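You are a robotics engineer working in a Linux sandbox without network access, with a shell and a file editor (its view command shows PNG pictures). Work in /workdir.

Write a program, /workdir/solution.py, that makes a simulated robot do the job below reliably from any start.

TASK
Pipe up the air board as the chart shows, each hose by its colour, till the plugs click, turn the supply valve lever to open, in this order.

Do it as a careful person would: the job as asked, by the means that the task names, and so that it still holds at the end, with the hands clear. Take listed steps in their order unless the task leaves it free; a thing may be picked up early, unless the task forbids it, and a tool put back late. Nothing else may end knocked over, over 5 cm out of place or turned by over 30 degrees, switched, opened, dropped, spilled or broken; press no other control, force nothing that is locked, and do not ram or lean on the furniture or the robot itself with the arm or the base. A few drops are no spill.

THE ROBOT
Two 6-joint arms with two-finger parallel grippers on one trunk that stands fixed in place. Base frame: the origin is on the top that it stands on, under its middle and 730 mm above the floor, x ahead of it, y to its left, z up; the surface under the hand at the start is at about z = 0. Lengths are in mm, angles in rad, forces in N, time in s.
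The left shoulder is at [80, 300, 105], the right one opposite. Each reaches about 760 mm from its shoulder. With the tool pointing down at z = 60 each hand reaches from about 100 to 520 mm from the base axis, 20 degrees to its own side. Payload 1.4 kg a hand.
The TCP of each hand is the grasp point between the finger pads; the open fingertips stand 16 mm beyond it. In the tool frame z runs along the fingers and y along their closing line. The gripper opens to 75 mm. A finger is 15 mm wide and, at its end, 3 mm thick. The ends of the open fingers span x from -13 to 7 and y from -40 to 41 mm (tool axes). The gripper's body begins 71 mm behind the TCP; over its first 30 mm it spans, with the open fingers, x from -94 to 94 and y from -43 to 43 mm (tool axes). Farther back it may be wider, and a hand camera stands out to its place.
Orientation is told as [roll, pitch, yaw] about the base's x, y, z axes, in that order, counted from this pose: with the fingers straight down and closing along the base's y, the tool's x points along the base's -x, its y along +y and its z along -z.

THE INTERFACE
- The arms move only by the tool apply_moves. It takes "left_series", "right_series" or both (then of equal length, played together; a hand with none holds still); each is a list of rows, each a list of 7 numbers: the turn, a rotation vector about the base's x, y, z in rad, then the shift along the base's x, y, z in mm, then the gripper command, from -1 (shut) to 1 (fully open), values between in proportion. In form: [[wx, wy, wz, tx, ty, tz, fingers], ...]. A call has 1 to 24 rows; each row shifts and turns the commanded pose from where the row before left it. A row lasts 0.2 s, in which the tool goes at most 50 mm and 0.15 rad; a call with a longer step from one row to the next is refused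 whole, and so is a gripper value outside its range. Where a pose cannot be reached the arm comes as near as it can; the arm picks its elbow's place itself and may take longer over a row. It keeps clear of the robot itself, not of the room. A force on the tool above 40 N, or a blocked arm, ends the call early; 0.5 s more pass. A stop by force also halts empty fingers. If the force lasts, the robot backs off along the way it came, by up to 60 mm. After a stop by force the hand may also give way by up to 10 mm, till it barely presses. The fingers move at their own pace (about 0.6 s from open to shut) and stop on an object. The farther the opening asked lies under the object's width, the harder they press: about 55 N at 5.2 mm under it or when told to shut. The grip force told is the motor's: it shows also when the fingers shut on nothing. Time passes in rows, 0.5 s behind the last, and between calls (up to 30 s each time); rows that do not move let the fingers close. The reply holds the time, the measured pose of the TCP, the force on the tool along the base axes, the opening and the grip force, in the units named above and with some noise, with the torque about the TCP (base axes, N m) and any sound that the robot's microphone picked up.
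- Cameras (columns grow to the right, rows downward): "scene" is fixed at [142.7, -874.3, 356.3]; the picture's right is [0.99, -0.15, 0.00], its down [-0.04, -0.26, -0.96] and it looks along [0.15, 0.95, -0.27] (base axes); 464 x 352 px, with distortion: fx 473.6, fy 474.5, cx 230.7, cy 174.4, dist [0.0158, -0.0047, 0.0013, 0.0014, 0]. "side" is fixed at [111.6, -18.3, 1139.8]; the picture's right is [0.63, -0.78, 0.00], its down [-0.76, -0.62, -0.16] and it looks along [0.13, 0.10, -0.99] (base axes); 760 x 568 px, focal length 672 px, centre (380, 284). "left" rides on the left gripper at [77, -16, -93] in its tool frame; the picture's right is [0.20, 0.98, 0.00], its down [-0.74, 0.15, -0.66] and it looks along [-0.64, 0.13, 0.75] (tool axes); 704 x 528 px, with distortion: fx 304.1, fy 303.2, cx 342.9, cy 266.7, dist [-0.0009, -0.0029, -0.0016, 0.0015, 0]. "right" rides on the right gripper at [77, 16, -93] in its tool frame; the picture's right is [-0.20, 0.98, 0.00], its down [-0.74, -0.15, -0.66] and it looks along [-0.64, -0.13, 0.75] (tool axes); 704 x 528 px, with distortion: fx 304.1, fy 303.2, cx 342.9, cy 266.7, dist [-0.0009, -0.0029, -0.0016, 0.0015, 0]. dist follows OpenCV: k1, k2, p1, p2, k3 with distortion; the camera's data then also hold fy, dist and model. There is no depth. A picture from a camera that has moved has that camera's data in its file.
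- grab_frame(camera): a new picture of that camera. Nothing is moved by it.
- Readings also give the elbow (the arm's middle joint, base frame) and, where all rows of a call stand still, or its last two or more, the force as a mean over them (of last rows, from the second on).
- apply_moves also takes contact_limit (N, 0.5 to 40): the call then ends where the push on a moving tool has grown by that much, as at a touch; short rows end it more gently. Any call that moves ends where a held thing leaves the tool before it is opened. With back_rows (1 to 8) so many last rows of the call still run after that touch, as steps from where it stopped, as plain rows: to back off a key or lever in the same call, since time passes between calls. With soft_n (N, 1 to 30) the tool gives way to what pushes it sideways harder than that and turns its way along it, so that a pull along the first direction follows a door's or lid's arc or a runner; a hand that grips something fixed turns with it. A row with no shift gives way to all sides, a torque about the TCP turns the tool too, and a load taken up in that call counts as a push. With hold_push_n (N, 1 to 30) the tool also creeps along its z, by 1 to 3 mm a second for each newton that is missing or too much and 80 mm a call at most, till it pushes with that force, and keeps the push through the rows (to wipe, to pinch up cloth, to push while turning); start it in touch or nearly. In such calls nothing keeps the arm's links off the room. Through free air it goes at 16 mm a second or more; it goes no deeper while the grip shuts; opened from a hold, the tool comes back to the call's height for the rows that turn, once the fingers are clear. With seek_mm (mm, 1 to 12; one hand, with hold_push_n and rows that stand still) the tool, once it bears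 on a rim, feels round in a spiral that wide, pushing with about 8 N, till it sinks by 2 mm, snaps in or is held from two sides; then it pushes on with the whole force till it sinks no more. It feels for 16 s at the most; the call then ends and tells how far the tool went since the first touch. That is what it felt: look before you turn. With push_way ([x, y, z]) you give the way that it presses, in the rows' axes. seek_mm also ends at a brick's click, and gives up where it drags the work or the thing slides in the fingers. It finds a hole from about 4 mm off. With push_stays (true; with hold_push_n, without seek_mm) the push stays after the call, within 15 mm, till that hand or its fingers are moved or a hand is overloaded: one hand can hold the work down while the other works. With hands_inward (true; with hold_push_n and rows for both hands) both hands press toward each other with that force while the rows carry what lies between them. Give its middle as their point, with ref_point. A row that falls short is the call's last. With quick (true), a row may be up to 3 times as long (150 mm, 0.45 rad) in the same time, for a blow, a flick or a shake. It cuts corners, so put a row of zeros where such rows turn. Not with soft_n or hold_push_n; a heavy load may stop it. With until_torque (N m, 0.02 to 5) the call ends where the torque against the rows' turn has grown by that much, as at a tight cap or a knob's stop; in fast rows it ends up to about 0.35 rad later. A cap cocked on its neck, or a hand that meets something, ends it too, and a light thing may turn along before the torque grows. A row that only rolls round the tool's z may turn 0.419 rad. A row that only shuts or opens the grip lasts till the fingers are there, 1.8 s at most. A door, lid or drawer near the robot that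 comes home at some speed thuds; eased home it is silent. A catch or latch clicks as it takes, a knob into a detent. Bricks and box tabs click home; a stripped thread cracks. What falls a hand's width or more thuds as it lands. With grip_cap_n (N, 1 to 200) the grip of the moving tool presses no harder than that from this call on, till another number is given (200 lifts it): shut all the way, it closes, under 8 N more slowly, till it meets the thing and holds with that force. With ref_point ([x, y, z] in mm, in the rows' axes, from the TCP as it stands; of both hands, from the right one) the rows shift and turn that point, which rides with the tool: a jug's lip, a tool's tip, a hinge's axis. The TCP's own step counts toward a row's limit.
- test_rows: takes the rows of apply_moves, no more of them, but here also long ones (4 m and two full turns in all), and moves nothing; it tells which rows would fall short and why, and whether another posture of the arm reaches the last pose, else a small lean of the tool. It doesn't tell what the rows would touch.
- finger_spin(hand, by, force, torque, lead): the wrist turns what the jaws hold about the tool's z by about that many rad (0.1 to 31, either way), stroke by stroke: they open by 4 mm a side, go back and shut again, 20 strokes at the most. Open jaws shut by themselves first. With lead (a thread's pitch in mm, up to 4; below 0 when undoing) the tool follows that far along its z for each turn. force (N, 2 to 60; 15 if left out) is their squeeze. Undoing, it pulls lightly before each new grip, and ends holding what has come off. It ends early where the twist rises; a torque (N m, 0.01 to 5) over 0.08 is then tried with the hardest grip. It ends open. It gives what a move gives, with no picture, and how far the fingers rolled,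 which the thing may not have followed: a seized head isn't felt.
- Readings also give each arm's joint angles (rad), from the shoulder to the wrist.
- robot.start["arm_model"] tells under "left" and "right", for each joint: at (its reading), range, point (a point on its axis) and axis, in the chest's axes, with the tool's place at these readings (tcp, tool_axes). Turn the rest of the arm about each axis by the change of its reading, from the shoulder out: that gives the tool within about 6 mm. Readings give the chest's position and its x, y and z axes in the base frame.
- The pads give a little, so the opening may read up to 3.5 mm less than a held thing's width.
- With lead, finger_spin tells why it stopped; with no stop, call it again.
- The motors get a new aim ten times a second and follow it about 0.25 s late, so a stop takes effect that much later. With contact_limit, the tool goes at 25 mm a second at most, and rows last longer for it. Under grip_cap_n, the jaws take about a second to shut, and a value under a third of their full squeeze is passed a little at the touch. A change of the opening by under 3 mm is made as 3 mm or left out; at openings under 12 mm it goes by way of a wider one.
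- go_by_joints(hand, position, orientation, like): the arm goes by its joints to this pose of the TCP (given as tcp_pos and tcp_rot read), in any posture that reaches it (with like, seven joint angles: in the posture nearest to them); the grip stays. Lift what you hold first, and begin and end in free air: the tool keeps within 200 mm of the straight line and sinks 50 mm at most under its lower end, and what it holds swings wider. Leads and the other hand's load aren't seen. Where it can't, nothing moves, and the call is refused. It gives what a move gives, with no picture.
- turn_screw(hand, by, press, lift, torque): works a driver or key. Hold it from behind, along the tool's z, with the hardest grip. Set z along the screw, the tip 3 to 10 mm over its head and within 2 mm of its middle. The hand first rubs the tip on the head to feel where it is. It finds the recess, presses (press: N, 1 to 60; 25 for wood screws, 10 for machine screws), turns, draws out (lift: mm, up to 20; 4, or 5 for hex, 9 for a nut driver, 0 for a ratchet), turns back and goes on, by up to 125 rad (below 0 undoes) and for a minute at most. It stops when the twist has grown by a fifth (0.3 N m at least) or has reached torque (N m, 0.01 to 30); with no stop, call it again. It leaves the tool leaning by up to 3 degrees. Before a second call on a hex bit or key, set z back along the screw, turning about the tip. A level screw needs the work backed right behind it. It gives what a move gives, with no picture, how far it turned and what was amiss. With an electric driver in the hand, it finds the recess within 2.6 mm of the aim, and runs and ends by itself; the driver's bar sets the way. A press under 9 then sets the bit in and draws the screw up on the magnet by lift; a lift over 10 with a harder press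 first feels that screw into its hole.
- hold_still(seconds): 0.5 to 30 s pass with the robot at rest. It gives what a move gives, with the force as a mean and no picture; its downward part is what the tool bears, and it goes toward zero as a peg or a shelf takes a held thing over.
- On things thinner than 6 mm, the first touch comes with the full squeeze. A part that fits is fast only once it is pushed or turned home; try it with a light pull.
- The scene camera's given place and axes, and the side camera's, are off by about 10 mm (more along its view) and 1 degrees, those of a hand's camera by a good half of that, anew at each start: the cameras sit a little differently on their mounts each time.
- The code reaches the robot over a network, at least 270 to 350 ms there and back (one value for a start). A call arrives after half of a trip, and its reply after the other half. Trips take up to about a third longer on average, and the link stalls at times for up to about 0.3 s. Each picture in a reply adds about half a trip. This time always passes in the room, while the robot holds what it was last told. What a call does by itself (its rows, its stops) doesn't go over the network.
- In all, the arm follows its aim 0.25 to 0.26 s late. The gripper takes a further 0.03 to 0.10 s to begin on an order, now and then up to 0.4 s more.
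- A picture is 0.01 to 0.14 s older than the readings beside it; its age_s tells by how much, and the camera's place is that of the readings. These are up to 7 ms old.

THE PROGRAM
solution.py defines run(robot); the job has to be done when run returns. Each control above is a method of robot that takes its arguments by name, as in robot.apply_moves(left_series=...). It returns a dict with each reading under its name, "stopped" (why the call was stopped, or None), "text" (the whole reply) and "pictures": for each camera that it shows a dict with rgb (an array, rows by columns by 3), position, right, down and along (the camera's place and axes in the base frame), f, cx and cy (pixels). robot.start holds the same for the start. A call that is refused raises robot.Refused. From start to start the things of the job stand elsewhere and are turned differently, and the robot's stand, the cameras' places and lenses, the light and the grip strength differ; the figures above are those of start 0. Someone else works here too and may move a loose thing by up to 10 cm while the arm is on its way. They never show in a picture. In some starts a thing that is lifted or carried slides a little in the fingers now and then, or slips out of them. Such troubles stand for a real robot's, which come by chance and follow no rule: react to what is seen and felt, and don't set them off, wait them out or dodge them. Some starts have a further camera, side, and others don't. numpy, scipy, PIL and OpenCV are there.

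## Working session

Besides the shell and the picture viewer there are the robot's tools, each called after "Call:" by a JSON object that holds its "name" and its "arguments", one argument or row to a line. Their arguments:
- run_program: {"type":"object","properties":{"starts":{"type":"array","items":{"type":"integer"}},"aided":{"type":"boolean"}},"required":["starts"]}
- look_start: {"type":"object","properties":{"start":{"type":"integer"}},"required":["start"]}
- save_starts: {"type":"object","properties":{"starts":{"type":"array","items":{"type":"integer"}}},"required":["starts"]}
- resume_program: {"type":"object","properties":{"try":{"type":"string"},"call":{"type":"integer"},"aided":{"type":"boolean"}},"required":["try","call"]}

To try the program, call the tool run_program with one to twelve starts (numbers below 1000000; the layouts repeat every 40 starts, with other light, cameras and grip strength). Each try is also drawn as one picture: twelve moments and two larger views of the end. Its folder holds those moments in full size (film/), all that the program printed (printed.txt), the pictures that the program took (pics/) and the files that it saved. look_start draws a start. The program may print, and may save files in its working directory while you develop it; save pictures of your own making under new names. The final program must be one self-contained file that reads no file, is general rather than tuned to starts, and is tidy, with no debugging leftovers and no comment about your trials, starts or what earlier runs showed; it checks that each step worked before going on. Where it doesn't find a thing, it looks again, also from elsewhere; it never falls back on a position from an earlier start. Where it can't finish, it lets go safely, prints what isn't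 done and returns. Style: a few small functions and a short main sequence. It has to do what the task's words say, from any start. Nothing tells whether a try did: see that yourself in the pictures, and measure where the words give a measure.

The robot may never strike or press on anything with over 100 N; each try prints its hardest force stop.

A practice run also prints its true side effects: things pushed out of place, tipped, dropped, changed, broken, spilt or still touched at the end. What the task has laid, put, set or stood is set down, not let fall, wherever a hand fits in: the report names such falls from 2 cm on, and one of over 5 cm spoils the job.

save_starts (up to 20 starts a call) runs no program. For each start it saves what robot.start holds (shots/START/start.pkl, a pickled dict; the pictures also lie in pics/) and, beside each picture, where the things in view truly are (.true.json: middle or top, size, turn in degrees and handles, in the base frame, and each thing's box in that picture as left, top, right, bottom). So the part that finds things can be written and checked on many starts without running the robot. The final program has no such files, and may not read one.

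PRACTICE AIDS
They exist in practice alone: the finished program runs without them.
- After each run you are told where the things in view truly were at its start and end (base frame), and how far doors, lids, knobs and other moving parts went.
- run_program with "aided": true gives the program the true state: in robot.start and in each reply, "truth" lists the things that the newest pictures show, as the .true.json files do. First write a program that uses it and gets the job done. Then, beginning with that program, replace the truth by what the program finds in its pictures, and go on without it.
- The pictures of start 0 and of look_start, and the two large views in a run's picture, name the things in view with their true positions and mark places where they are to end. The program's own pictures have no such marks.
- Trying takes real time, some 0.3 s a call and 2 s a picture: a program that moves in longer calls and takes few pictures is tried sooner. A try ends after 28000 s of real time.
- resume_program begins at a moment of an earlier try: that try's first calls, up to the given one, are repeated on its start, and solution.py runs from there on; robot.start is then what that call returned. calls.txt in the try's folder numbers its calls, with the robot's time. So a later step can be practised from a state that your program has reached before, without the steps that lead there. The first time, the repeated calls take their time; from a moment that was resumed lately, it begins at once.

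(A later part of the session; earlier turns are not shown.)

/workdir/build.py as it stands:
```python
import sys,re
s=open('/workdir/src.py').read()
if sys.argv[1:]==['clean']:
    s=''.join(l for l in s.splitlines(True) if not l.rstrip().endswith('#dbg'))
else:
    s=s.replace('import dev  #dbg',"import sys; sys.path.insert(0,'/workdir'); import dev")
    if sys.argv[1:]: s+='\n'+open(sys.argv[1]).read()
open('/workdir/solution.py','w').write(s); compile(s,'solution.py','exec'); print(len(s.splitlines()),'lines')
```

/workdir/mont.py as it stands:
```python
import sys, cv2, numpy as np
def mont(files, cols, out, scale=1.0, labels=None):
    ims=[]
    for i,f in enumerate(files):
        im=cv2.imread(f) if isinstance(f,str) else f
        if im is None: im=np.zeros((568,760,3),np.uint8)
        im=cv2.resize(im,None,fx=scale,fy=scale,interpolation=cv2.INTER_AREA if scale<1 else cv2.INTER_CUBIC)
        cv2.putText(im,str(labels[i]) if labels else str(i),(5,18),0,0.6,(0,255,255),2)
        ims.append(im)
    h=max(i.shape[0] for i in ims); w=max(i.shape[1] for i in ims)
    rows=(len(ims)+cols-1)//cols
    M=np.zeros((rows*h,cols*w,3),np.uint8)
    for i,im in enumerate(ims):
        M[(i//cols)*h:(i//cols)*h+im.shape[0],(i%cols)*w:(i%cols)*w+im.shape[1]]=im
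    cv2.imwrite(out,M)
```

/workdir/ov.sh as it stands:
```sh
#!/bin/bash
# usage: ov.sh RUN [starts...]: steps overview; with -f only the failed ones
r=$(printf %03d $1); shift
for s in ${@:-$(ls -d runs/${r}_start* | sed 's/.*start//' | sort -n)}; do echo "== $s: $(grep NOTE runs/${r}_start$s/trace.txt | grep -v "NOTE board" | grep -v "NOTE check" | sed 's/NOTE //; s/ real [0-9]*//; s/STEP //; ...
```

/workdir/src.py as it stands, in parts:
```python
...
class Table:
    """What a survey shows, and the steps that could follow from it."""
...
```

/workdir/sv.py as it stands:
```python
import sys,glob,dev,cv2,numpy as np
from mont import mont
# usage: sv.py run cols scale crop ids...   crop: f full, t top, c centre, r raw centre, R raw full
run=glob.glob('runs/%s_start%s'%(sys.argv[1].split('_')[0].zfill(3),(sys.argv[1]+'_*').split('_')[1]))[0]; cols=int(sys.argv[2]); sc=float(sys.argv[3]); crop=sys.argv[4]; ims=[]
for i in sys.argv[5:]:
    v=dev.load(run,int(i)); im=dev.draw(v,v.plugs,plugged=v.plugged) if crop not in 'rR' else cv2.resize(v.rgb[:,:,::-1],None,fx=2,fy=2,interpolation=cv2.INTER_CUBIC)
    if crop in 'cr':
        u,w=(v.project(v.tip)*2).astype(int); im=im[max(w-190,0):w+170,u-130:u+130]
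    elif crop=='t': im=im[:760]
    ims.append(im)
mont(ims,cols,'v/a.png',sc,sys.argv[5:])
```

Call:
{"name": "run_program", "arguments": {
  "starts": [4,5,8,6,7,12],
  "aided": true
}}

```text
start 4: the program ran to its end; ended at 105 s after 57 calls; force stops 0; side effects: none; picture: runs/025_start4/film.png
truly, at the start (base frame, mm): yellow air hose middle [284.0, 280.0, 6.0]; yellow hose plug middle [389.0, 297.0, 7.0], turned -101.0 degrees; yellow hose plug middle [370.0, 199.0, 7.0], turned -101.0 degrees; white air hose middle [183.0, 222.0, 4.0]; white hose plug middle [295.0, 220.0, 7.0], turned -117.0 degrees; white hose plug middle [249.0, 131.0, 7.0], turned -117.0 degrees; green air hose middle [255.0, 33.0, 4.0]; green hose plug middle [356.0, 82.0, 7.0], turned -91.0 degrees; green hose plug middle [355.0, -18.0, 7.0], turned -90.0 degrees; blue air hose middle [219.0, -137.0, 4.0]; blue hose plug middle [316.0, -80.0, 7.0], turned -86.0 degrees; blue hose plug middle [323.0, -180.0, 7.0], turned -86.0 degrees; red air hose middle [247.0, -322.0, 4.0]; red hose plug middle [320.0, -236.0, 7.0], turned -67.0 degrees; red hose plug middle [359.0, -328.0, 7.0], turned -67.0 degrees; supply valve lever middle [516.0, 83.0, 81.0], turned to 0.0 degrees (shut 0.0, open 90.0)
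truly, at the end (base frame, mm): yellow air hose middle [284.0, 280.0, 6.0]; yellow hose plug middle [389.0, 297.0, 7.0], turned -101.0 degrees; yellow hose plug middle [370.0, 199.0, 7.0], turned -101.0 degrees; white air hose middle [183.0, 222.0, 4.0]; white hose plug middle [295.0, 220.0, 7.0], turned -117.0 degrees; white hose plug middle [249.0, 131.0, 7.0], turned -117.0 degrees; green air hose middle [255.0, 33.0, 4.0]; green hose plug middle [356.0, 82.0, 7.0], turned -91.0 degrees; green hose plug middle [355.0, -18.0, 7.0], turned -90.0 degrees; blue air hose middle [219.0, -137.0, 4.0]; blue hose plug middle [316.0, -80.0, 7.0], turned -86.0 degrees; blue hose plug middle [323.0, -180.0, 7.0], turned -86.0 degrees; red air hose middle [247.0, -322.0, 4.0]; red hose plug middle [320.0, -236.0, 7.0], turned -67.0 degrees; red hose plug middle [359.0, -328.0, 7.0], turned -67.0 degrees; supply valve lever middle [469.0, 130.0, 81.0], turned to 90.0 degrees (shut 0.0, open 90.0)
truly, parts that move: supply valve lever turns from 0 (shut) to 90 (open) degrees: 0 at the start, 0 to 90 on the way, 90 at the end

start 5: the program ran to its end; ended at 119 s after 67 calls; force stops 0; side effects: none; picture: runs/025_start5/film.png
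truly, at the start (base frame, mm): yellow air hose middle [174.0, 227.0, 5.0]; yellow hose plug middle [253.0, 308.0, 7.0], turned -71.0 degrees; yellow hose plug middle [286.0, 216.0, 7.0], turned -69.0 degrees; white air hose middle [289.0, 209.0, 4.0]; white hose plug middle [384.0, 271.0, 7.0], turned -83.0 degrees; white hose plug middle [396.0, 172.0, 7.0], turned -83.0 degrees; green air hose middle [255.0, 170.0, 10.0]; green hose plug middle [366.0, 208.0, 7.0], turned -102.0 degrees; green hose plug middle [344.0, 110.0, 7.0], turned -102.0 degrees; blue air hose middle [253.0, -21.0, 4.0]; blue hose plug middle [366.0, -12.0, 7.0], turned -112.0 degrees; blue hose plug middle [329.0, -105.0, 7.0], turned -112.0 degrees; red air hose middle [275.0, -250.0, 4.0]; red hose plug middle [381.0, -212.0, 7.0], turned -97.0 degrees; red hose plug middle [370.0, -312.0, 7.0], turned -97.0 degrees; supply valve lever middle [516.0, 83.0, 81.0], turned to 0.0 degrees (shut 0.0, open 90.0)
truly, at the end (base frame, mm): yellow air hose middle [174.0, 227.0, 5.0]; yellow hose plug middle [253.0, 308.0, 7.0], turned -71.0 degrees; yellow hose plug middle [286.0, 216.0, 7.0], turned -69.0 degrees; white air hose middle [289.0, 209.0, 4.0]; white hose plug middle [384.0, 271.0, 7.0], turned -83.0 degrees; white hose plug middle [396.0, 172.0, 7.0], turned -83.0 degrees; green air hose middle [255.0, 170.0, 10.0]; green hose plug middle [366.0, 208.0, 7.0], turned -102.0 degrees; green hose plug middle [344.0, 110.0, 7.0], turned -102.0 degrees; blue air hose middle [253.0, -21.0, 4.0]; blue hose plug middle [366.0, -12.0, 7.0], turned -112.0 degrees; blue hose plug middle [329.0, -105.0, 7.0], turned -112.0 degrees; red air hose middle [275.0, -250.0, 4.0]; red hose plug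 middle [381.0, -212.0, 7.0], turned -97.0 degrees; red hose plug middle [370.0, -312.0, 7.0], turned -97.0 degrees; supply valve lever middle [469.0, 130.0, 81.0], turned to 90.0 degrees (shut 0.0, open 90.0)
truly, parts that move: supply valve lever turns from 0 (shut) to 90 (open) degrees: 0 at the start, 0 to 90 on the way, 90 at the end

start 8: the program ran to its end; ended at 98 s after 58 calls; force stops 0; side effects: none; picture: runs/025_start8/film.png
truly, at the start (base frame, mm): yellow air hose middle [218.0, 329.0, 4.0]; yellow hose plug middle [330.0, 319.0, 7.0], turned -121.0 degrees; yellow hose plug middle [279.0, 233.0, 7.0], turned -121.0 degrees; white air hose middle [173.0, 53.0, 6.0]; white hose plug middle [282.0, 77.0, 7.0], turned -103.0 degrees; white hose plug middle [259.0, -17.0, 7.0], turned -103.0 degrees; green air hose middle [264.0, 61.0, 4.0]; green hose plug middle [371.0, 95.0, 7.0], turned -99.0 degrees; green hose plug middle [355.0, -4.0, 7.0], turned -99.0 degrees; blue air hose middle [229.0, -92.0, 4.0]; blue hose plug middle [334.0, -52.0, 7.0], turned -96.0 degrees; blue hose plug middle [324.0, -152.0, 7.0], turned -96.0 degrees; red air hose middle [275.0, -264.0, 4.0]; red hose plug middle [388.0, -263.0, 7.0], turned -116.0 degrees; red hose plug middle [344.0, -353.0, 7.0], turned -116.0 degrees; supply valve lever middle [516.0, -17.0, 81.0], turned to 0.0 degrees (shut 0.0, open 90.0)
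truly, at the end (base frame, mm): yellow air hose middle [218.0, 329.0, 4.0]; yellow hose plug middle [330.0, 319.0, 7.0], turned -121.0 degrees; yellow hose plug middle [279.0, 233.0, 7.0], turned -121.0 degrees; white air hose middle [173.0, 53.0, 6.0]; white hose plug middle [282.0, 77.0, 7.0], turned -103.0 degrees; white hose plug middle [259.0, -17.0, 7.0], turned -103.0 degrees; green air hose middle [264.0, 61.0, 4.0]; green hose plug middle [371.0, 95.0, 7.0], turned -99.0 degrees; green hose plug middle [355.0, -4.0, 7.0], turned -99.0 degrees; blue air hose middle [229.0, -92.0, 4.0]; blue hose plug middle [334.0, -52.0, 7.0], turned -96.0 degrees; blue hose plug middle [324.0, -152.0, 7.0], turned -96.0 degrees; red air hose middle [275.0, -264.0, 4.0]; red hose plug middle [388.0, -263.0, 7.0], turned -116.0 degrees; red hose plug middle [344.0, -353.0, 7.0], turned -116.0 degrees; supply valve lever middle [469.0, 30.0, 81.0], turned to 90.0 degrees (shut 0.0, open 90.0)
truly, parts that move: supply valve lever turns from 0 (shut) to 90 (open) degrees: 0 at the start, 0 to 90 on the way, 90 at the end

start 6: the program ran to its end; ended at 87 s after 49 calls; force stops 0; side effects: none; picture: runs/025_start6/film.png
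truly, at the start (base frame, mm): yellow air hose middle [139.0, 456.0, 4.0]; yellow hose plug middle [244.0, 499.0, 7.0], turned -94.0 degrees; yellow hose plug middle [237.0, 399.0, 7.0], turned -94.0 degrees; white air hose middle [204.0, 340.0, 5.0]; white hose plug middle [317.0, 359.0, 7.0], turned -109.0 degrees; white hose plug middle [284.0, 265.0, 7.0], turned -109.0 degrees; green air hose middle [273.0, 230.0, 4.0]; green hose plug middle [383.0, 257.0, 7.0], turned -102.0 degrees; green hose plug middle [361.0, 160.0, 7.0], turned -102.0 degrees; blue air hose middle [231.0, 12.0, 4.0]; blue hose plug middle [335.0, 57.0, 7.0], turned -93.0 degrees; blue hose plug middle [330.0, -43.0, 7.0], turned -93.0 degrees; red air hose middle [263.0, -205.0, 4.0]; red hose plug middle [317.0, -106.0, 7.0], turned -55.0 degrees; red hose plug middle [374.0, -188.0, 7.0], turned -55.0 degrees; supply valve lever middle [516.0, 183.0, 81.0], turned to 0.0 degrees (shut 0.0, open 90.0)
truly, at the end (base frame, mm): yellow air hose middle [139.0, 456.0, 4.0]; yellow hose plug middle [244.0, 499.0, 7.0], turned -94.0 degrees; yellow hose plug middle [237.0, 399.0, 7.0], turned -94.0 degrees; white air hose middle [204.0, 340.0, 5.0]; white hose plug middle [317.0, 359.0, 7.0], turned -109.0 degrees; white hose plug middle [284.0, 265.0, 7.0], turned -109.0 degrees; green air hose middle [273.0, 230.0, 4.0]; green hose plug middle [383.0, 257.0, 7.0], turned -102.0 degrees; green hose plug middle [361.0, 160.0, 7.0], turned -102.0 degrees; blue air hose middle [231.0, 12.0, 4.0]; blue hose plug middle [335.0, 57.0, 7.0], turned -93.0 degrees; blue hose plug middle [330.0, -43.0, 7.0], turned -93.0 degrees; red air hose middle [263.0, -205.0, 4.0]; red hose plug middle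 [317.0, -106.0, 7.0], turned -55.0 degrees; red hose plug middle [374.0, -188.0, 7.0], turned -55.0 degrees; supply valve lever middle [469.0, 230.0, 81.0], turned to 90.0 degrees (shut 0.0, open 90.0)
truly, parts that move: supply valve lever turns from 0 (shut) to 90 (open) degrees: 0 at the start, 0 to 90 on the way, 90 at the end

start 7: the program ran to its end; ended at 111 s after 61 calls; force stops 0; side effects: none; picture: runs/025_start7/film.png
truly, at the start (base frame, mm): yellow air hose middle [182.0, 197.0, 6.0]; yellow hose plug middle [262.0, 271.0, 7.0], turned -74.0 degrees; yellow hose plug middle [292.0, 191.0, 7.0], turned -68.0 degrees; white air hose middle [232.0, 182.0, 4.0]; white hose plug middle [345.0, 218.0, 7.0], turned -98.0 degrees; white hose plug middle [315.0, 103.0, 7.0], turned -106.0 degrees; green air hose middle [224.0, 35.0, 4.0]; green hose plug middle [335.0, 49.0, 7.0], turned -109.0 degrees; green hose plug middle [303.0, -45.0, 7.0], turned -109.0 degrees; blue air hose middle [145.0, -64.0, 5.0]; blue hose plug middle [234.0, 9.0, 7.0], turned -77.0 degrees; blue hose plug middle [255.0, -98.0, 7.0], turned -81.0 degrees; red air hose middle [273.0, -307.0, 4.0]; red hose plug middle [384.0, -291.0, 7.0], turned -109.0 degrees; red hose plug middle [353.0, -386.0, 7.0], turned -108.0 degrees; supply valve lever middle [516.0, 33.0, 81.0], turned to 0.0 degrees (shut 0.0, open 90.0)
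truly, at the end (base frame, mm): yellow air hose middle [182.0, 197.0, 6.0]; yellow hose plug middle [262.0, 271.0, 7.0], turned -74.0 degrees; yellow hose plug middle [292.0, 191.0, 7.0], turned -68.0 degrees; white air hose middle [232.0, 182.0, 4.0]; white hose plug middle [345.0, 218.0, 7.0], turned -98.0 degrees; white hose plug middle [315.0, 103.0, 7.0], turned -106.0 degrees; green air hose middle [224.0, 35.0, 4.0]; green hose plug middle [335.0, 49.0, 7.0], turned -109.0 degrees; green hose plug middle [303.0, -45.0, 7.0], turned -109.0 degrees; blue air hose middle [145.0, -64.0, 5.0]; blue hose plug middle [234.0, 9.0, 7.0], turned -77.0 degrees; blue hose plug middle [255.0, -98.0, 7.0], turned -81.0 degrees; red air hose middle [273.0, -307.0, 4.0]; red hose plug middle [384.0, -291.0, 7.0], turned -109.0 degrees; red hose plug middle [353.0, -386.0, 7.0], turned -108.0 degrees; supply valve lever middle [469.0, 80.0, 81.0], turned to 90.0 degrees (shut 0.0, open 90.0)
truly, parts that move: supply valve lever turns from 0 (shut) to 90 (open) degrees: 0 at the start, 0 to 90 on the way, 90 at the end

start 12: the program ran to its end; ended at 89 s after 52 calls; force stops 0; side effects: none; picture: runs/025_start12/film.png
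truly, at the start (base frame, mm): yellow air hose middle [221.0, 256.0, 4.0]; yellow hose plug middle [277.0, 356.0, 7.0], turned -55.0 degrees; yellow hose plug middle [330.0, 271.0, 7.0], turned -55.0 degrees; white air hose middle [260.0, 273.0, 9.0]; white hose plug middle [372.0, 308.0, 7.0], turned -99.0 degrees; white hose plug middle [343.0, 190.0, 7.0], turned -110.0 degrees; green air hose middle [263.0, -25.0, 12.0]; green hose plug middle [354.0, 36.0, 7.0], turned -80.0 degrees; green hose plug middle [371.0, -62.0, 7.0], turned -80.0 degrees; blue air hose middle [221.0, 101.0, 4.0]; blue hose plug middle [334.0, 99.0, 7.0], turned -118.0 degrees; blue hose plug middle [288.0, 10.0, 7.0], turned -117.0 degrees; red air hose middle [171.0, -146.0, 4.0]; red hose plug middle [253.0, -68.0, 7.0], turned -73.0 degrees; red hose plug middle [282.0, -164.0, 7.0], turned -73.0 degrees; supply valve lever middle [516.0, 133.0, 81.0], turned to 0.0 degrees (shut 0.0, open 90.0)
truly, at the end (base frame, mm): yellow air hose middle [221.0, 256.0, 4.0]; yellow hose plug middle [277.0, 356.0, 7.0], turned -55.0 degrees; yellow hose plug middle [330.0, 271.0, 7.0], turned -55.0 degrees; white air hose middle [260.0, 273.0, 9.0]; white hose plug middle [372.0, 308.0, 7.0], turned -99.0 degrees; white hose plug middle [343.0, 190.0, 7.0], turned -110.0 degrees; green air hose middle [263.0, -25.0, 12.0]; green hose plug middle [354.0, 36.0, 7.0], turned -80.0 degrees; green hose plug middle [371.0, -62.0, 7.0], turned -80.0 degrees; blue air hose middle [221.0, 101.0, 4.0]; blue hose plug middle [334.0, 99.0, 7.0], turned -118.0 degrees; blue hose plug middle [288.0, 10.0, 7.0], turned -117.0 degrees; red air hose middle [171.0, -146.0, 4.0]; red hose plug middle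 [253.0, -68.0, 7.0], turned -73.0 degrees; red hose plug middle [282.0, -164.0, 7.0], turned -73.0 degrees; supply valve lever middle [469.0, 180.0, 81.0], turned to 90.0 degrees (shut 0.0, open 90.0)
truly, parts that move: supply valve lever turns from 0 (shut) to 90 (open) degrees: 0 at the start, 0 to 90 on the way, 90 at the end
```

```bash
cd /workdir; for s in 4 5 8 6 7 12; do echo "$s: $(grep -E '^ *lever |NOTE LEVER' runs/025_start$s/trace.txt | sed -E 's/ *lever ([0-9]+)\.00 (-?[0-9]+|None).*/\1:\2/; s/NOTE LEVER (\w)\w+ (\S+).*/[\1 \2]/' | paste -sd' ')"; done; n=$(grep -n "NOTE LEVER" runs/025_start5/trace.txt | head -1 | cut -d: -f1); tail -n +$n runs/025_start5/trace.txt | grep -E " mv " | sed -E 's/ +/ /g; s/\[ /[/g; s/rpy \[[^]]*\]//; s/ w [0-9.]+//; s/mv . t [0-9.]+ //' | awk 'NR>2' | paste - - | cut -c1-130 | head -18
```

```text
4: [l 0.0] 10:0 13:0 16:5 19:26 19:40 19:53 19:69 19:87 19:90 [l 90.0]
5: [l 1.0] 10:0 13:0 16:0 19:6 19:16 19:23 19:35 19:42 19:51 19:59 19:70 19:81 19:90 [l 90.0]
8: [r 0.0] 10:0 13:0 16:4 19:23 19:49 19:60 19:61 22:72 22:87 22:90 [r 90.0]
6: [l 0.0] 10:0 13:4 16:9 19:29 19:51 19:73 19:90 [l 90.0]
7: [l 0.0] 10:0 13:2 16:14 16:21 16:31 16:42 16:55 16:66 16:78 16:87 16:90 [l 90.0]
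12: [l 0.0] 10:0 13:2 16:16 16:19 19:40 19:57 19:77 19:90 [l 90.0]
 3 tip [109.0 -68.5 77.9]  F [4.7 -2.1 1.4]	 11 tip [108.0 -68.4 78.8]  F [-1.9 2.7 -1.6]
 2 tip [106.6 -66.0 80.4]  F [3.5 -0.7 -0.9]	 13 tip [106.0 -65.6 80.3]  F [-4.0 2.0 -2.2]
 2 tip [108.7 -64.8 80.1]  F [-2.9 1.5 -1.5]	 13 tip [107.7 -65.3 79.8]  F [-6.2 2.2 -3.3]
 2 tip [107.0 -66.3 80.1]  F [-4.9 2.2 0.0]	 13 tip [101.9 -67.2 77.5]  F [-2.6 1.6 0.2]
 2 tip [102.0 -67.5 76.8]  F [3.0 -1.8 1.8]	 13 tip [95.1 -63.6 75.0]  F [1.6 -1.9 0.2]
 3 tip [92.9 -65.4 74.1]  F [5.2 -1.4 1.4]	 13 tip [88.2 -64.3 74.2]  F [3.7 -2.2 1.2]
 3 tip [82.4 -64.2 78.0]  F [6.6 -1.2 0.7]	 13 tip [71.9 -64.6 78.2]  F [-0.4 -0.4 -0.9]
 3 tip [67.2 -61.9 79.5]  F [4.6 -2.3 0.7]	 13 tip [64.6 -60.7 81.1]  F [2.3 -0.7 0.3]
 3 tip [61.4 -58.2 78.7]  F [5.1 -2.5 1.0]	 13 tip [55.3 -54.0 79.3]  F [0.1 0.0 0.2]
 3 tip [53.0 -52.2 78.5]  F [2.4 -1.5 1.1]	 13 tip [49.6 -49.4 79.3]  F [-1.2 1.0 -2.0]
 3 tip [46.3 -45.6 77.8]  F [2.7 -2.7 0.3]	 13 tip [44.3 -41.3 79.0]  F [2.4 -1.4 1.1]
 3 tip [38.1 -35.4 78.8]  F [4.6 -3.7 1.2]	 13 tip [32.8 -28.2 78.8]  F [-0.5 0.5 -1.6]
 2 tip [31.1 -24.6 75.9]  F [2.9 -3.0 1.5]	 13 tip [27.5 -17.0 74.3]  F [1.1 -0.5 1.8]
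 2 tip [26.0 -19.9 74.6]  F [-2.0 1.4 -1.7]	 4 tip [28.3 -20.6 118.1]  F [-3.5 1.4 -1.5]
 4 tip [42.3 -67.5 121.5]  F [3.1 -1.3 1.3]	 2 tip [42.2 -67.5 121.4]  F [3.8 -1.6 1.9]
 11 tip [-197.3 218.3 153.5]  F [2.1 -0.2 1.4]	
```

```bash
cd /workdir && cat > x_back.py <<'E'
_ns = Table.next_step
_left = [2]
def _next(self):
    if _left[0] and any(len(p) == 1 for p in self.open.values()):
        _left[0] -= 1
        return None
    return _ns(self)
Table.next_step = _next
E
python build.py x_back.py
```

```text
1274 lines
```

Call:
{"name": "run_program", "arguments": {
  "starts": [11,13,15,16,17,18],
  "aided": true
}}

```text
start 11: the program ran to its end; ended at 1004 s after 667 calls; force stops 0; side effects: none; picture: runs/026_start11/film.png
truly, at the start (base frame, mm): yellow air hose middle [220.0, 418.0, 4.0]; yellow hose plug middle [331.0, 433.0, 7.0], turned -109.0 degrees; yellow hose plug middle [299.0, 338.0, 7.0], turned -109.0 degrees; white air hose middle [172.0, 196.0, 5.0]; white hose plug middle [282.0, 227.0, 7.0], turned -100.0 degrees; white hose plug middle [261.0, 131.0, 7.0], turned -99.0 degrees; green air hose middle [268.0, 111.0, 4.0]; green hose plug middle [381.0, 121.0, 7.0], turned -111.0 degrees; green hose plug middle [345.0, 28.0, 7.0], turned -111.0 degrees; blue air hose middle [258.0, -90.0, 4.0]; blue hose plug middle [361.0, -44.0, 7.0], turned -92.0 degrees; blue hose plug middle [357.0, -144.0, 7.0], turned -92.0 degrees; red air hose middle [292.0, -334.0, 4.0]; red hose plug middle [395.0, -287.0, 7.0], turned -92.0 degrees; red hose plug middle [392.0, -387.0, 7.0], turned -92.0 degrees; supply valve lever middle [516.0, 83.0, 81.0], turned to 0.0 degrees (shut 0.0, open 90.0)
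truly, at the end (base frame, mm): yellow air hose middle [321.0, 178.0, 35.0]; yellow hose plug middle [419.0, 250.0, 45.0], turned -91.0 degrees; yellow hose plug middle [419.0, 105.0, 45.0], turned -91.0 degrees; white air hose middle [319.0, 341.0, 34.0]; white hose plug middle [419.0, 380.0, 45.0], turned -91.0 degrees; white hose plug middle [419.0, 300.0, 45.0], turned -90.0 degrees; green air hose middle [329.0, -193.0, 34.0]; green hose plug middle [419.0, -90.0, 45.0], turned -89.0 degrees; green hose plug middle [419.0, -295.0, 45.0], turned -91.0 degrees; blue air hose middle [322.0, 83.0, 32.0]; blue hose plug middle [419.0, 155.0, 45.0], turned -90.0 degrees; blue hose plug middle [419.0, 10.0, 45.0], turned -91.0 degrees; red air hose middle [321.0, -108.0, 35.0]; red hose plug middle [419.0, -40.0, 45.0], turned -89.0 degrees; red hose plug middle [419.0, -175.0, 45.0], turned -90.0 degrees; supply valve lever middle [469.0, 130.0, 81.0], turned to 90.0 degrees (shut 0.0, open 90.0)
truly, parts that move: supply valve lever turns from 0 (shut) to 90 (open) degrees: 0 at the start, 0 to 90 on the way, 90 at the end
All hoses are plugged in and the supply valve is open.

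start 13: the program ran to its end; ended at 1029 s after 655 calls; force stops 0; side effects: none; picture: runs/026_start13/film.png
truly, at the start (base frame, mm): yellow air hose middle [229.0, 301.0, 5.0]; yellow hose plug middle [350.0, 303.0, 7.0], turned -114.0 degrees; yellow hose plug middle [275.0, 192.0, 7.0], turned -130.0 degrees; white air hose middle [285.0, 200.0, 4.0]; white hose plug middle [389.0, 245.0, 7.0], turned -93.0 degrees; white hose plug middle [382.0, 144.0, 7.0], turned -92.0 degrees; green air hose middle [286.0, -13.0, 8.0]; green hose plug middle [328.0, 92.0, 7.0], turned -47.0 degrees; green hose plug middle [387.0, 24.0, 6.0], turned -44.0 degrees; blue air hose middle [252.0, -111.0, 5.0]; blue hose plug middle [355.0, -98.0, 7.0], turned -112.0 degrees; blue hose plug middle [344.0, -170.0, 7.0], turned -96.0 degrees; red air hose middle [273.0, -305.0, 4.0]; red hose plug middle [369.0, -246.0, 7.0], turned -85.0 degrees; red hose plug middle [378.0, -346.0, 7.0], turned -85.0 degrees; supply valve lever middle [516.0, 83.0, 81.0], turned to 0.0 degrees (shut 0.0, open 90.0)
truly, at the end (base frame, mm): yellow air hose middle [321.0, 177.0, 37.0]; yellow hose plug middle [419.0, 250.0, 45.0], turned -90.0 degrees; yellow hose plug middle [419.0, 105.0, 45.0], turned -90.0 degrees; white air hose middle [319.0, 339.0, 36.0]; white hose plug middle [419.0, 380.0, 45.0], turned -89.0 degrees; white hose plug middle [419.0, 300.0, 45.0], turned -90.0 degrees; green air hose middle [329.0, -193.0, 34.0]; green hose plug middle [419.0, -90.0, 45.0], turned -90.0 degrees; green hose plug middle [419.0, -295.0, 45.0], turned -91.0 degrees; blue air hose middle [322.0, 83.0, 33.0]; blue hose plug middle [419.0, 155.0, 45.0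], turned -90.0 degrees; blue hose plug middle [419.0, 10.0, 45.0], turned -90.0 degrees; red air hose middle [321.0, -108.0, 35.0]; red hose plug middle [419.0, -40.0, 45.0], turned -89.0 degrees; red hose plug middle [419.0, -175.0, 45.0], turned -90.0 degrees; supply valve lever middle [469.0, 130.0, 81.0], turned to 90.0 degrees (shut 0.0, open 90.0)
truly, parts that move: supply valve lever turns from 0 (shut) to 90 (open) degrees: 0 at the start, 0 to 90 on the way, 90 at the end
All hoses are plugged in and the supply valve is open.

start 15: the program ran to its end; ended at 978 s after 653 calls; force stops 0; side effects: none; picture: runs/026_start15/film.png
truly, at the start (base frame, mm): yellow air hose middle [186.0, 349.0, 4.0]; yellow hose plug middle [284.0, 406.0, 7.0], turned -86.0 degrees; yellow hose plug middle [290.0, 306.0, 7.0], turned -86.0 degrees; white air hose middle [179.0, 95.0, 4.0]; white hose plug middle [259.0, 174.0, 7.0], turned -71.0 degrees; white hose plug middle [291.0, 80.0, 7.0], turned -71.0 degrees; green air hose middle [278.0, -22.0, 4.0]; green hose plug middle [384.0, 1.0, 7.0], turned -106.0 degrees; green hose plug middle [368.0, -92.0, 7.0], turned -102.0 degrees; blue air hose middle [246.0, -95.0, 6.0]; blue hose plug middle [326.0, -20.0, 7.0], turned -74.0 degrees; blue hose plug middle [359.0, -109.0, 7.0], turned -73.0 degrees; red air hose middle [284.0, -243.0, 4.0]; red hose plug middle [390.0, -203.0, 7.0], turned -96.0 degrees; red hose plug middle [380.0, -302.0, 7.0], turned -95.0 degrees; supply valve lever middle [516.0, 83.0, 81.0], turned to 0.0 degrees (shut 0.0, open 90.0)
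truly, at the end (base frame, mm): yellow air hose middle [321.0, 176.0, 35.0]; yellow hose plug middle [419.0, 250.0, 45.0], turned -90.0 degrees; yellow hose plug middle [419.0, 105.0, 45.0], turned -90.0 degrees; white air hose middle [318.0, 339.0, 35.0]; white hose plug middle [419.0, 380.0, 45.0], turned -90.0 degrees; white hose plug middle [419.0, 300.0, 45.0], turned -89.0 degrees; green air hose middle [329.0, -192.0, 38.0]; green hose plug middle [419.0, -90.0, 45.0], turned -89.0 degrees; green hose plug middle [419.0, -295.0, 45.0], turned -91.0 degrees; blue air hose middle [322.0, 83.0, 32.0]; blue hose plug middle [419.0, 155.0, 45.0], turned -89.0 degrees; blue hose plug middle [419.0, 10.0, 45.0], turned -90.0 degrees; red air hose middle [321.0, -108.0, 34.0]; red hose plug middle [419.0, -40.0, 45.0], turned -89.0 degrees; red hose plug middle [419.0, -175.0, 45.0], turned -90.0 degrees; supply valve lever middle [469.0, 130.0, 81.0], turned to 90.0 degrees (shut 0.0, open 90.0)
truly, parts that move: supply valve lever turns from 0 (shut) to 90 (open) degrees: 0 at the start, 0 to 90 on the way, 90 at the end
All hoses are plugged in and the supply valve is open.

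start 16: the program ran to its end; ended at 995 s after 652 calls; force stops 0; side effects: none; picture: runs/026_start16/film.png
truly, at the start (base frame, mm): yellow air hose middle [186.0, 314.0, 4.0]; yellow hose plug middle [294.0, 345.0, 7.0], turned -101.0 degrees; yellow hose plug middle [276.0, 247.0, 7.0], turned -101.0 degrees; white air hose middle [179.0, 87.0, 4.0]; white hose plug middle [269.0, 156.0, 7.0], turned -79.0 degrees; white hose plug middle [288.0, 58.0, 7.0], turned -79.0 degrees; green air hose middle [266.0, -32.0, 6.0]; green hose plug middle [370.0, -11.0, 7.0], turned -105.0 degrees; green hose plug middle [363.0, -81.0, 7.0], turned -92.0 degrees; blue air hose middle [286.0, -76.0, 4.0]; blue hose plug middle [399.0, -62.0, 7.0], turned -110.0 degrees; blue hose plug middle [364.0, -157.0, 7.0], turned -109.0 degrees; red air hose middle [179.0, -225.0, 4.0]; red hose plug middle [291.0, -211.0, 7.0], turned -109.0 degrees; red hose plug middle [258.0, -305.0, 7.0], turned -109.0 degrees; supply valve lever middle [516.0, 83.0, 81.0], turned to 0.0 degrees (shut 0.0, open 90.0)
truly, at the end (base frame, mm): yellow air hose middle [321.0, 177.0, 35.0]; yellow hose plug middle [419.0, 250.0, 45.0], turned -91.0 degrees; yellow hose plug middle [419.0, 105.0, 45.0], turned -90.0 degrees; white air hose middle [319.0, 340.0, 34.0]; white hose plug middle [419.0, 380.0, 45.0], turned -90.0 degrees; white hose plug middle [419.0, 300.0, 45.0], turned -90.0 degrees; green air hose middle [329.0, -193.0, 34.0]; green hose plug middle [419.0, -90.0, 45.0], turned -89.0 degrees; green hose plug middle [419.0, -295.0, 45.0], turned -91.0 degrees; blue air hose middle [322.0, 83.0, 33.0]; blue hose plug middle [419.0, 155.0,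 45.0], turned -89.0 degrees; blue hose plug middle [419.0, 10.0, 45.0], turned -91.0 degrees; red air hose middle [321.0, -108.0, 35.0]; red hose plug middle [419.0, -40.0, 45.0], turned -89.0 degrees; red hose plug middle [419.0, -175.0, 45.0], turned -90.0 degrees; supply valve lever middle [469.0, 130.0, 81.0], turned to 89.5 degrees (shut 0.0, open 90.0)
truly, parts that move: supply valve lever turns from 0 (shut) to 90 (open) degrees: 0 at the start, 0 to 89.5 on the way, 89.5 at the end
All hoses are plugged in and the supply valve is open.

start 17: the program ran to its end; ended at 1276 s after 869 calls; force stops 1, the hardest at 47 N; side effects: none; picture: runs/026_start17/film.png
truly, at the start (base frame, mm): yellow air hose middle [274.0, 382.0, 4.0]; yellow hose plug middle [383.0, 408.0, 7.0], turned -103.0 degrees; yellow hose plug middle [362.0, 311.0, 7.0], turned -103.0 degrees; white air hose middle [217.0, 198.0, 4.0]; white hose plug middle [314.0, 246.0, 7.0], turned -93.0 degrees; white hose plug middle [322.0, 147.0, 7.0], turned -92.0 degrees; green air hose middle [213.0, 69.0, 4.0]; green hose plug middle [325.0, 101.0, 7.0], turned -98.0 degrees; green hose plug middle [300.0, 5.0, 7.0], turned -97.0 degrees; blue air hose middle [293.0, -67.0, 4.0]; blue hose plug middle [392.0, -12.0, 7.0], turned -87.0 degrees; blue hose plug middle [397.0, -112.0, 7.0], turned -87.0 degrees; red air hose middle [176.0, -154.0, 5.0]; red hose plug middle [272.0, -95.0, 8.0], turned -85.0 degrees; red hose plug middle [281.0, -192.0, 7.0], turned -83.0 degrees; supply valve lever middle [516.0, 83.0, 81.0], turned to 0.0 degrees (shut 0.0, open 90.0)
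truly, at the end (base frame, mm): yellow air hose middle [322.0, 178.0, 35.0]; yellow hose plug middle [419.0, 250.0, 45.0], turned -89.0 degrees; yellow hose plug middle [419.0, 105.0, 45.0], turned -90.0 degrees; white air hose middle [319.0, 340.0, 33.0]; white hose plug middle [419.0, 380.0, 45.0], turned -91.0 degrees; white hose plug middle [419.0, 300.0, 45.0], turned -90.0 degrees; green air hose middle [329.0, -193.0, 37.0]; green hose plug middle [419.0, -90.0, 45.0], turned -89.0 degrees; green hose plug middle [419.0, -295.0, 45.0], turned -90.0 degrees; blue air hose middle [322.0, 82.0, 32.0]; blue hose plug middle [419.0, 155.0, 45.0], turned -90.0 degrees; blue hose plug middle [419.0, 10.0, 45.0], turned -90.0 degrees; red air hose middle [321.0, -108.0, 31.0]; red hose plug middle [419.0, -40.0, 45.0], turned -90.0 degrees; red hose plug middle [419.0, -175.0, 45.0], turned -90.0 degrees; supply valve lever middle [469.0, 130.0, 81.0], turned to 89.6 degrees (shut 0.0, open 90.0)
truly, parts that move: supply valve lever turns from 0 (shut) to 90 (open) degrees: 0 at the start, 0 to 89.6 on the way, 89.6 at the end
All hoses are plugged in and the supply valve is open.

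start 18: the program ran to its end; ended at 1379 s after 872 calls; force stops 0; side effects: none; picture: runs/026_start18/film.png
truly, at the start (base frame, mm): yellow air hose middle [248.0, 437.0, 4.0]; yellow hose plug middle [340.0, 502.0, 7.0], turned -81.0 degrees; yellow hose plug middle [356.0, 403.0, 7.0], turned -81.0 degrees; white air hose middle [224.0, 117.0, 4.0]; white hose plug middle [310.0, 190.0, 7.0], turned -76.0 degrees; white hose plug middle [334.0, 92.0, 7.0], turned -76.0 degrees; green air hose middle [274.0, 159.0, 6.0]; green hose plug middle [364.0, 227.0, 7.0], turned -79.0 degrees; green hose plug middle [383.0, 131.0, 7.0], turned -79.0 degrees; blue air hose middle [292.0, -2.0, 4.0]; blue hose plug middle [392.0, 50.0, 7.0], turned -89.0 degrees; blue hose plug middle [394.0, -50.0, 7.0], turned -89.0 degrees; red air hose middle [258.0, -287.0, 4.0]; red hose plug middle [371.0, -290.0, 7.0], turned -65.0 degrees; supply valve lever middle [516.0, 133.0, 81.0], turned to 0.0 degrees (shut 0.0, open 90.0); hose chart middle [637.0, 72.0, 163.0], turned -89.0 degrees
truly, at the end (base frame, mm): yellow air hose middle [321.0, 227.0, 34.0]; yellow hose plug middle [418.0, 300.0, 45.0], turned -90.0 degrees; yellow hose plug middle [419.0, 155.0, 45.0], turned -90.0 degrees; white air hose middle [319.0, 389.0, 33.0]; white hose plug middle [419.0, 430.0, 45.0], turned -90.0 degrees; white hose plug middle [419.0, 350.0, 45.0], turned -90.0 degrees; green air hose middle [329.0, -142.0, 36.0]; green hose plug middle [419.0, -40.0, 45.0], turned -89.0 degrees; green hose plug middle [419.0, -245.0, 45.0], turned -91.0 degrees; blue air hose middle [322.0, 133.0, 32.0]; blue hose plug middle [419.0, 205.0, 45.0], turned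 -89.0 degrees; blue hose plug middle [419.0, 60.0, 45.0], turned -91.0 degrees; red air hose middle [321.0, -58.0, 31.0]; red hose plug middle [419.0, 10.0, 45.0], turned -89.0 degrees; red hose plug middle [419.0, -125.0, 45.0], turned -90.0 degrees; supply valve lever middle [469.0, 180.0, 81.0], turned to 90.0 degrees (shut 0.0, open 90.0)
truly, parts that move: supply valve lever turns from 0 (shut) to 90 (open) degrees: 0 at the start, 0 to 90 on the way, 90 at the end
All hoses are plugged in and the supply valve is open.
```

```bash
cd /workdir; ./ov.sh 26; grep -h "stopped in row\|force" runs/026_start17/trace.txt | grep -v "blocked" | cut -c1-250 | head
```

```text
== 11: w N;no plan;no plan;regrip N [15.8 250.3 45.1];back N False;w OUT;g DOWN;g B;b S;b P;r UP;r A;y rest [-98 304 7] -19 l -> [-190 90] ok v187;y T;y IN;LEVER left 0.0;LEVER left 90.0
== 13: g rest [-101 -40 6] 43 r -> [-112 -330] ok v16;g DOWN;no plan;no plan;regrip DOWN [15.9 -425.1 45.0];back DOWN False;g B;b S;b P;r UP;r A;w rest [-41 116 6] -4 l -> [-60 330] ok v132;y T;y IN;w OUT;regrip N [12.9 250.3 45.0];w N;LEVER left 0.0;LEVER left 90.0
== 15: regrip OUT [12.0 170.0 45.2];w OUT;no plan;no plan;regrip OUT [15.8 170.0 45.1];back OUT False;w N;b S;b P [-102 -102 6] -27 l -> [-62 -120] FAIL v88;b P;g rest [-62 -222 6] -13 r -> [-86 -490] ok v110;r A;r UP;g B;g DOWN;y rest [-146 278 6] 3 l -> [-190 110] ok v172;y T;y IN;LEVER left -1.0;LEVER left 90.0
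== 16: g DOWN;no plan;no plan;regrip DOWN [14.7 -425.1 45.2];back DOWN False;g B;w OUT;w N;b S [-32 -190 6] -22 l -> [-80 25] FAIL v103;b rest [-32 -190 6] -20 l at-15 -> [-60 50] ok v112;b S;b P;r UP;r A;y T [-155 118 6] -13 l -> [-80 -25] FAIL v173;y T;y IN;LEVER left 1.0;LEVER left 90.0
== 17: r UP;no plan;no plan;regrip UP [15.4 -305.3 45.0];back UP False;r A [-49 -241 6] 1 r -> [-62 -170] FAIL v57;r A [-47 -240 6] 0 r -> [-62 -170] FAIL v66;r A [-46 -240 6] 1 r -> [-62 -170] FAIL v74;r rest [-44 -239 7] 3 r at-50 -> [-60 -190] ok v80;r A [-59 -188 6] 18 r -> [-62 -170] FAIL v88;r A;g rest [-106 -28 6] -12 r p-0.50 -> [-60 -350] ok v112;g B;g DOWN;w OUT;w N;b rest [-32 -152 5] -23 l at-50 -> [-60 50] ok v173;b P;b S;y rest [-31 278 6] -0 l -> [-190 110] FAIL v210;y rest [-32 285 6] 6 l at-80 -> [-190 110] ok v217;y T [-163 92 11] -27 l -> [-80 -25] FAIL v236;y T;y IN;LEVER left 0.0;LEVER left 90.0
== 18: r A;no plan;no plan;regrip A [15.4 -170.1 44.9];back A False;r UP [-30 -224 6] 14 r -> [-62 -305] FAIL v62;r UP;g B;g DOWN;w OUT;w N;b S;b P;y rest [-91 322 7] 8 l -> [-190 50] ok v189;y rest [-186 55 7] 17 l -> [-190 -190] ok v197;y rest [-187 -181 7] 18 l -> [-190 50] ok v205;y rest [-184 55 6] 21 l -> [-190 -190] ok v213;y rest [-184 -181 7] 16 l -> [-190 50] ok v221;y rest [-184 53 7] 22 l -> [-190 -190] ok v229;y T;y IN;LEVER left 1.0;LEVER left 90.0
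    mv l t 909.90 4 tip [-44.6 251.4  48.2] rpy [ -6.7 -18.4   0.7] F [-0.1 -0.5  1.2] w 25.50 stopped in row 3 (left hand): the force on the tool passed its limit at 47 N (the readings are from after the stop); the commanded
```

```bash
cd /workdir && for s in 11 13; do n=$(grep -n "NOTE regrip" runs/026_start$s/trace.txt | head -1 | cut -d: -f1); tail -n +$n runs/026_start$s/trace.txt | head -32 | grep -E " mv |in hand" | sed -E 's/ +/ /g; s/\[ /[/g; s/mv . t [0-9.]+ //; s/in hand.*stem/stem/' | cut -c1-150; echo; done
```

```text
 2 tip [-17.7 250.3 38.5] rpy [-0.2 -17.1 0.3] F [-0.1 -0.2 1.8] w 12.00
 4 tip [-18.3 252.0 38.2] rpy [0.4 -19.2 0.1] F [5.6 0.7 -1.8] w 12.00
 stem [15.5 250.3 45.8]
 4 tip [-17.9 250.6 37.3] rpy [1.0 -21.3 -0.5] F [8.6 -0.1 -1.7] w 12.00
 stem [15.1 250.1 46.5]
 4 tip [-18.8 250.4 37.2] rpy [0.3 -23.7 -0.1] F [11.6 -0.7 -4.6] w 12.00
 stem [14.9 250.1 47.7]
 4 tip [-17.4 250.3 37.0] rpy [-0.0 -26.0 -0.2] F [13.4 -0.6 -7.6] w 12.00
 stem [14.6 250.1 46.6]
 4 tip [-17.2 250.1 37.4] rpy [-0.6 -28.2 -0.0] F [17.5 0.3 -9.5] w 12.00
 stem [14.0 250.4 47.7]
 2 tip [-53.6 243.5 44.1] rpy [-1.7 -22.5 -0.4] F [3.5 -1.6 0.4] w 22.00
 4 tip [-66.0 248.3 91.8] rpy [-1.0 -22.5 -1.4] F [0.0 -1.2 -1.5] w 22.00

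 2 tip [-16.3 -425.3 39.3] rpy [0.2 -17.4 0.3] F [-0.1 0.5 -0.6] w 11.60
 4 tip [-16.4 -425.4 38.9] rpy [0.2 -19.1 0.3] F [5.4 0.7 1.0] w 11.60
 stem [15.8 -425.3 45.4]
 4 tip [-16.6 -425.7 39.3] rpy [0.4 -21.5 0.3] F [9.5 0.6 0.4] w 11.60
 stem [15.7 -424.9 46.4]
 4 tip [-16.8 -425.0 38.4] rpy [0.5 -23.5 0.4] F [10.0 -0.2 -0.4] w 11.60
 stem [15.0 -425.4 46.1]
 4 tip [-16.6 -425.7 38.7] rpy [0.5 -26.1 0.3] F [14.6 1.1 -1.8] w 12.00
 stem [14.8 -425.1 46.3]
 4 tip [-15.7 -425.6 38.7] rpy [0.5 -28.4 0.2] F [17.4 1.5 -5.3] w 12.00
 stem [14.6 -425.4 45.8]
 2 tip [-54.1 -425.8 44.4] rpy [0.5 -22.0 0.3] F [3.3 1.0 1.2] w 21.80
 4 tip [-67.0 -425.8 90.8] rpy [0.5 -21.7 0.3] F [0.2 1.1 -2.4] w 21.80
```

```bash
cd /workdir && python tr.py 26_17 48 66 | cut -c1-200 | sed -E 's/ \{[^}]*\}//g' | grep -v "aim miss"; python sv.py 26_17 3 0.6 t 49 51 52 57 64 86
```

```text
 |v48 yaw -1 tilt 2 q 0.70 ERR [-0.2 0.1 -0.2] 0 h [-6.0 -0.0 -4.0] stem [14.3 -305.1 45.7]
r t 179.90 4 [-17.4 -304.0 40.5] [0.8 -28.8 -2.7] F [17.2 2.8 -2.9] w 11.50
NOTE STEP back UP False real 273
r t 182.00 2 [-55.6 -314.5 40.4] [-2.1 -22.6 -1.0] F [1.9 0.6 0.3] w 22.50
r t 183.60 4 [-71.2 -311.9 87.4] [-1.7 -22.1 -1.4] F [0.1 -0.7 -1.4] w 22.50
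r t 185.50 5 [-188.1 -264.1 140.7] [-0.0 -7.0 -1.5] F [1.0 -1.0 0.0]
r t 188.60 7 [-189.4 -477.2 137.1] [3.5 -7.6 0.3] F [-0.8 2.7 -2.7]
l t 192.50 7 [-211.2 -6.8 131.3] [-2.5 -5.8 0.2] F [1.2 1.4 -1.0]
l t 197.10 7 [-210.9 225.8 135.2] [1.9 -7.3 -0.6] F [-1.1 -1.2 -1.8]
jobs y[-68 183 6]-14/1.5 w[-108 16 6]-1/1.5 b[-39 -140 7]0/1.5 w[-116 117 7]-4/1.5 g[-106 -28 6]-9/1.5 r[-49 -241 6]1/1.4 b[-29 -229 6]8/1.4 g[-131 -124 6]-8/1.4 y[-47 280 7]-13/1.0
covers set()
order ('red', 'green', 'white', 'blue', 'yellow')
r t 200.90 7 [-59.1 -294.6 57.9] [-2.2 -13.9 1.6] F [-0.8 -1.5 -0.1]
r t 204.20 5 [-57.2 -246.7 42.5] [-0.7 -17.2 0.4] F [-2.0 -2.9 -0.7]
two 55 red [-50.7 -242.2 6.8] yaw 0 tilt -0 q 0.91 ERR [0.3 -0.2 -0.2] 0 over [-50.5 -242.2 6.6] yaw 0 tilt -0 q 0.89 ERR [0.5 -0.2 -0.4] 0 {'tilt': 90, 'foot_
lanes 7.50 13.00
r t 206.20 3 [-55.0 -242.2 20.1] [0.5 -17.4 0.5] F [0.6 -0.3 1.2] w 20.50
r t 207.90 2 [-56.7 -245.4 16.4] [-0.2 -17.1 0.7] F [2.4 2.0 0.1] w 20.50
r t 210.00 4 [-56.7 -244.6 6.2] [0.3 -17.5 0.3] F [-0.6 0.2 6.7] w 20.50
down [-0.2 0.3 5.8]
r t 211.20 2 [-56.7 -244.6 6.2] [0.3 -17.5 0.3] F [-0.6 0.0 7.0] w 20.50
r t 213.00 5 [-65.0 -245.5 77.1] [-0.0 -16.8 0.4] F [-0.7 -0.7 -1.8] w 20.50
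NOTE STEP r A [-49 -241 6] 1 r p-0.30 at-6 -> [-62 -170] FAIL t=213 v57 real 316
r t 214.80 5 [-186.6 -264.5 142.0] [-0.1 -7.5 -0.5] F [-0.8 -1.0 -0.8]
r t 217.70 7 [-187.5 -475.1 139.6] [3.0 -7.9 -0.1] F [-1.1 1.1 -0.6]
l t 221.50 7 [-205.7 -4.5 136.5] [-2.5 -6.2 0.5] F [-1.3 1.7 -1.4]
l t 225.90 7 [-209.7 228.7 135.4] [2.2 -7.8 -0.5] F [-0.4 -1.6 0.9]
jobs y[-68 181 6]-13/1.5 y[-46 280 6]-13/1.5 r[-47 -240 6]0/1.5 w[-115 115 6]-1/1.5 g[-131 -123 6]-8/1.5 g[-105 -27 6]-10/1.4 b[-39 -141 6]0/1.4 w[-108 17 7]-3/1.4 b[-29 -228 6]8/1.4
covers set()
order ('red', 'green', 'white', 'blue', 'yellow')
r t 229.70 7 [-60.8 -296.2 56.9] [-1.8 -13.8 0.2] F [-3.1 -2.2 -1.6]
r t 233.20 5 [-57.0 -244.2 41.4] [-0.8 -17.0 0.5] F [-2.6 -2.7 -0.7]
two 63 red [-48.7 -241.7 6.7] yaw 1 tilt -0 q 0.89 ERR [0.3 0.4 -0.3] 1 over [-48.5 -241.7 6.6] yaw 0 tilt -0 q 0.87 ERR [0.5 0.3 -0.4] 0 {'tilt': 90, 'foot_to
lanes 7.50 13.00
r t 235.20 3 [-52.4 -242.9 18.6] [0.1 -17.4 0.8] F [0.6 1.3 1.6] w 20.50
r t 236.90 2 [-56.5 -244.6 16.2] [-0.2 -16.6 0.5] F [3.0 2.2 0.4] w 20.50
r t 238.70 2 [-56.1 -245.4 16.3] [-0.2 -16.6 0.5] F [0.9 0.8 -1.3] w 20.50
r t 240.80 4 [-53.3 -242.4 8.0] [0.7 -17.0 0.5] F [-1.4 0.3 3.2] w 20.50
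down [1.2 2.0 7.7]
r t 242.00 2 [-53.2 -242.5 7.9] [0.7 -17.0 0.5] F [-1.3 0.5 4.4] w 20.50
r t 243.80 5 [-61.9 -244.3 77.6] [0.3 -16.6 0.4] F [-0.1 -0.8 -1.7] w 20.50
NOTE STEP r A [-47 -240 6] 0 r p-0.30 at-6 -> [-62 -170] FAIL t=244 v66 real 354
r t 245.60 5 [-183.4 -265.4 142.3] [-0.2 -7.3 -0.4] F [1.1 1.7 0.8]
```

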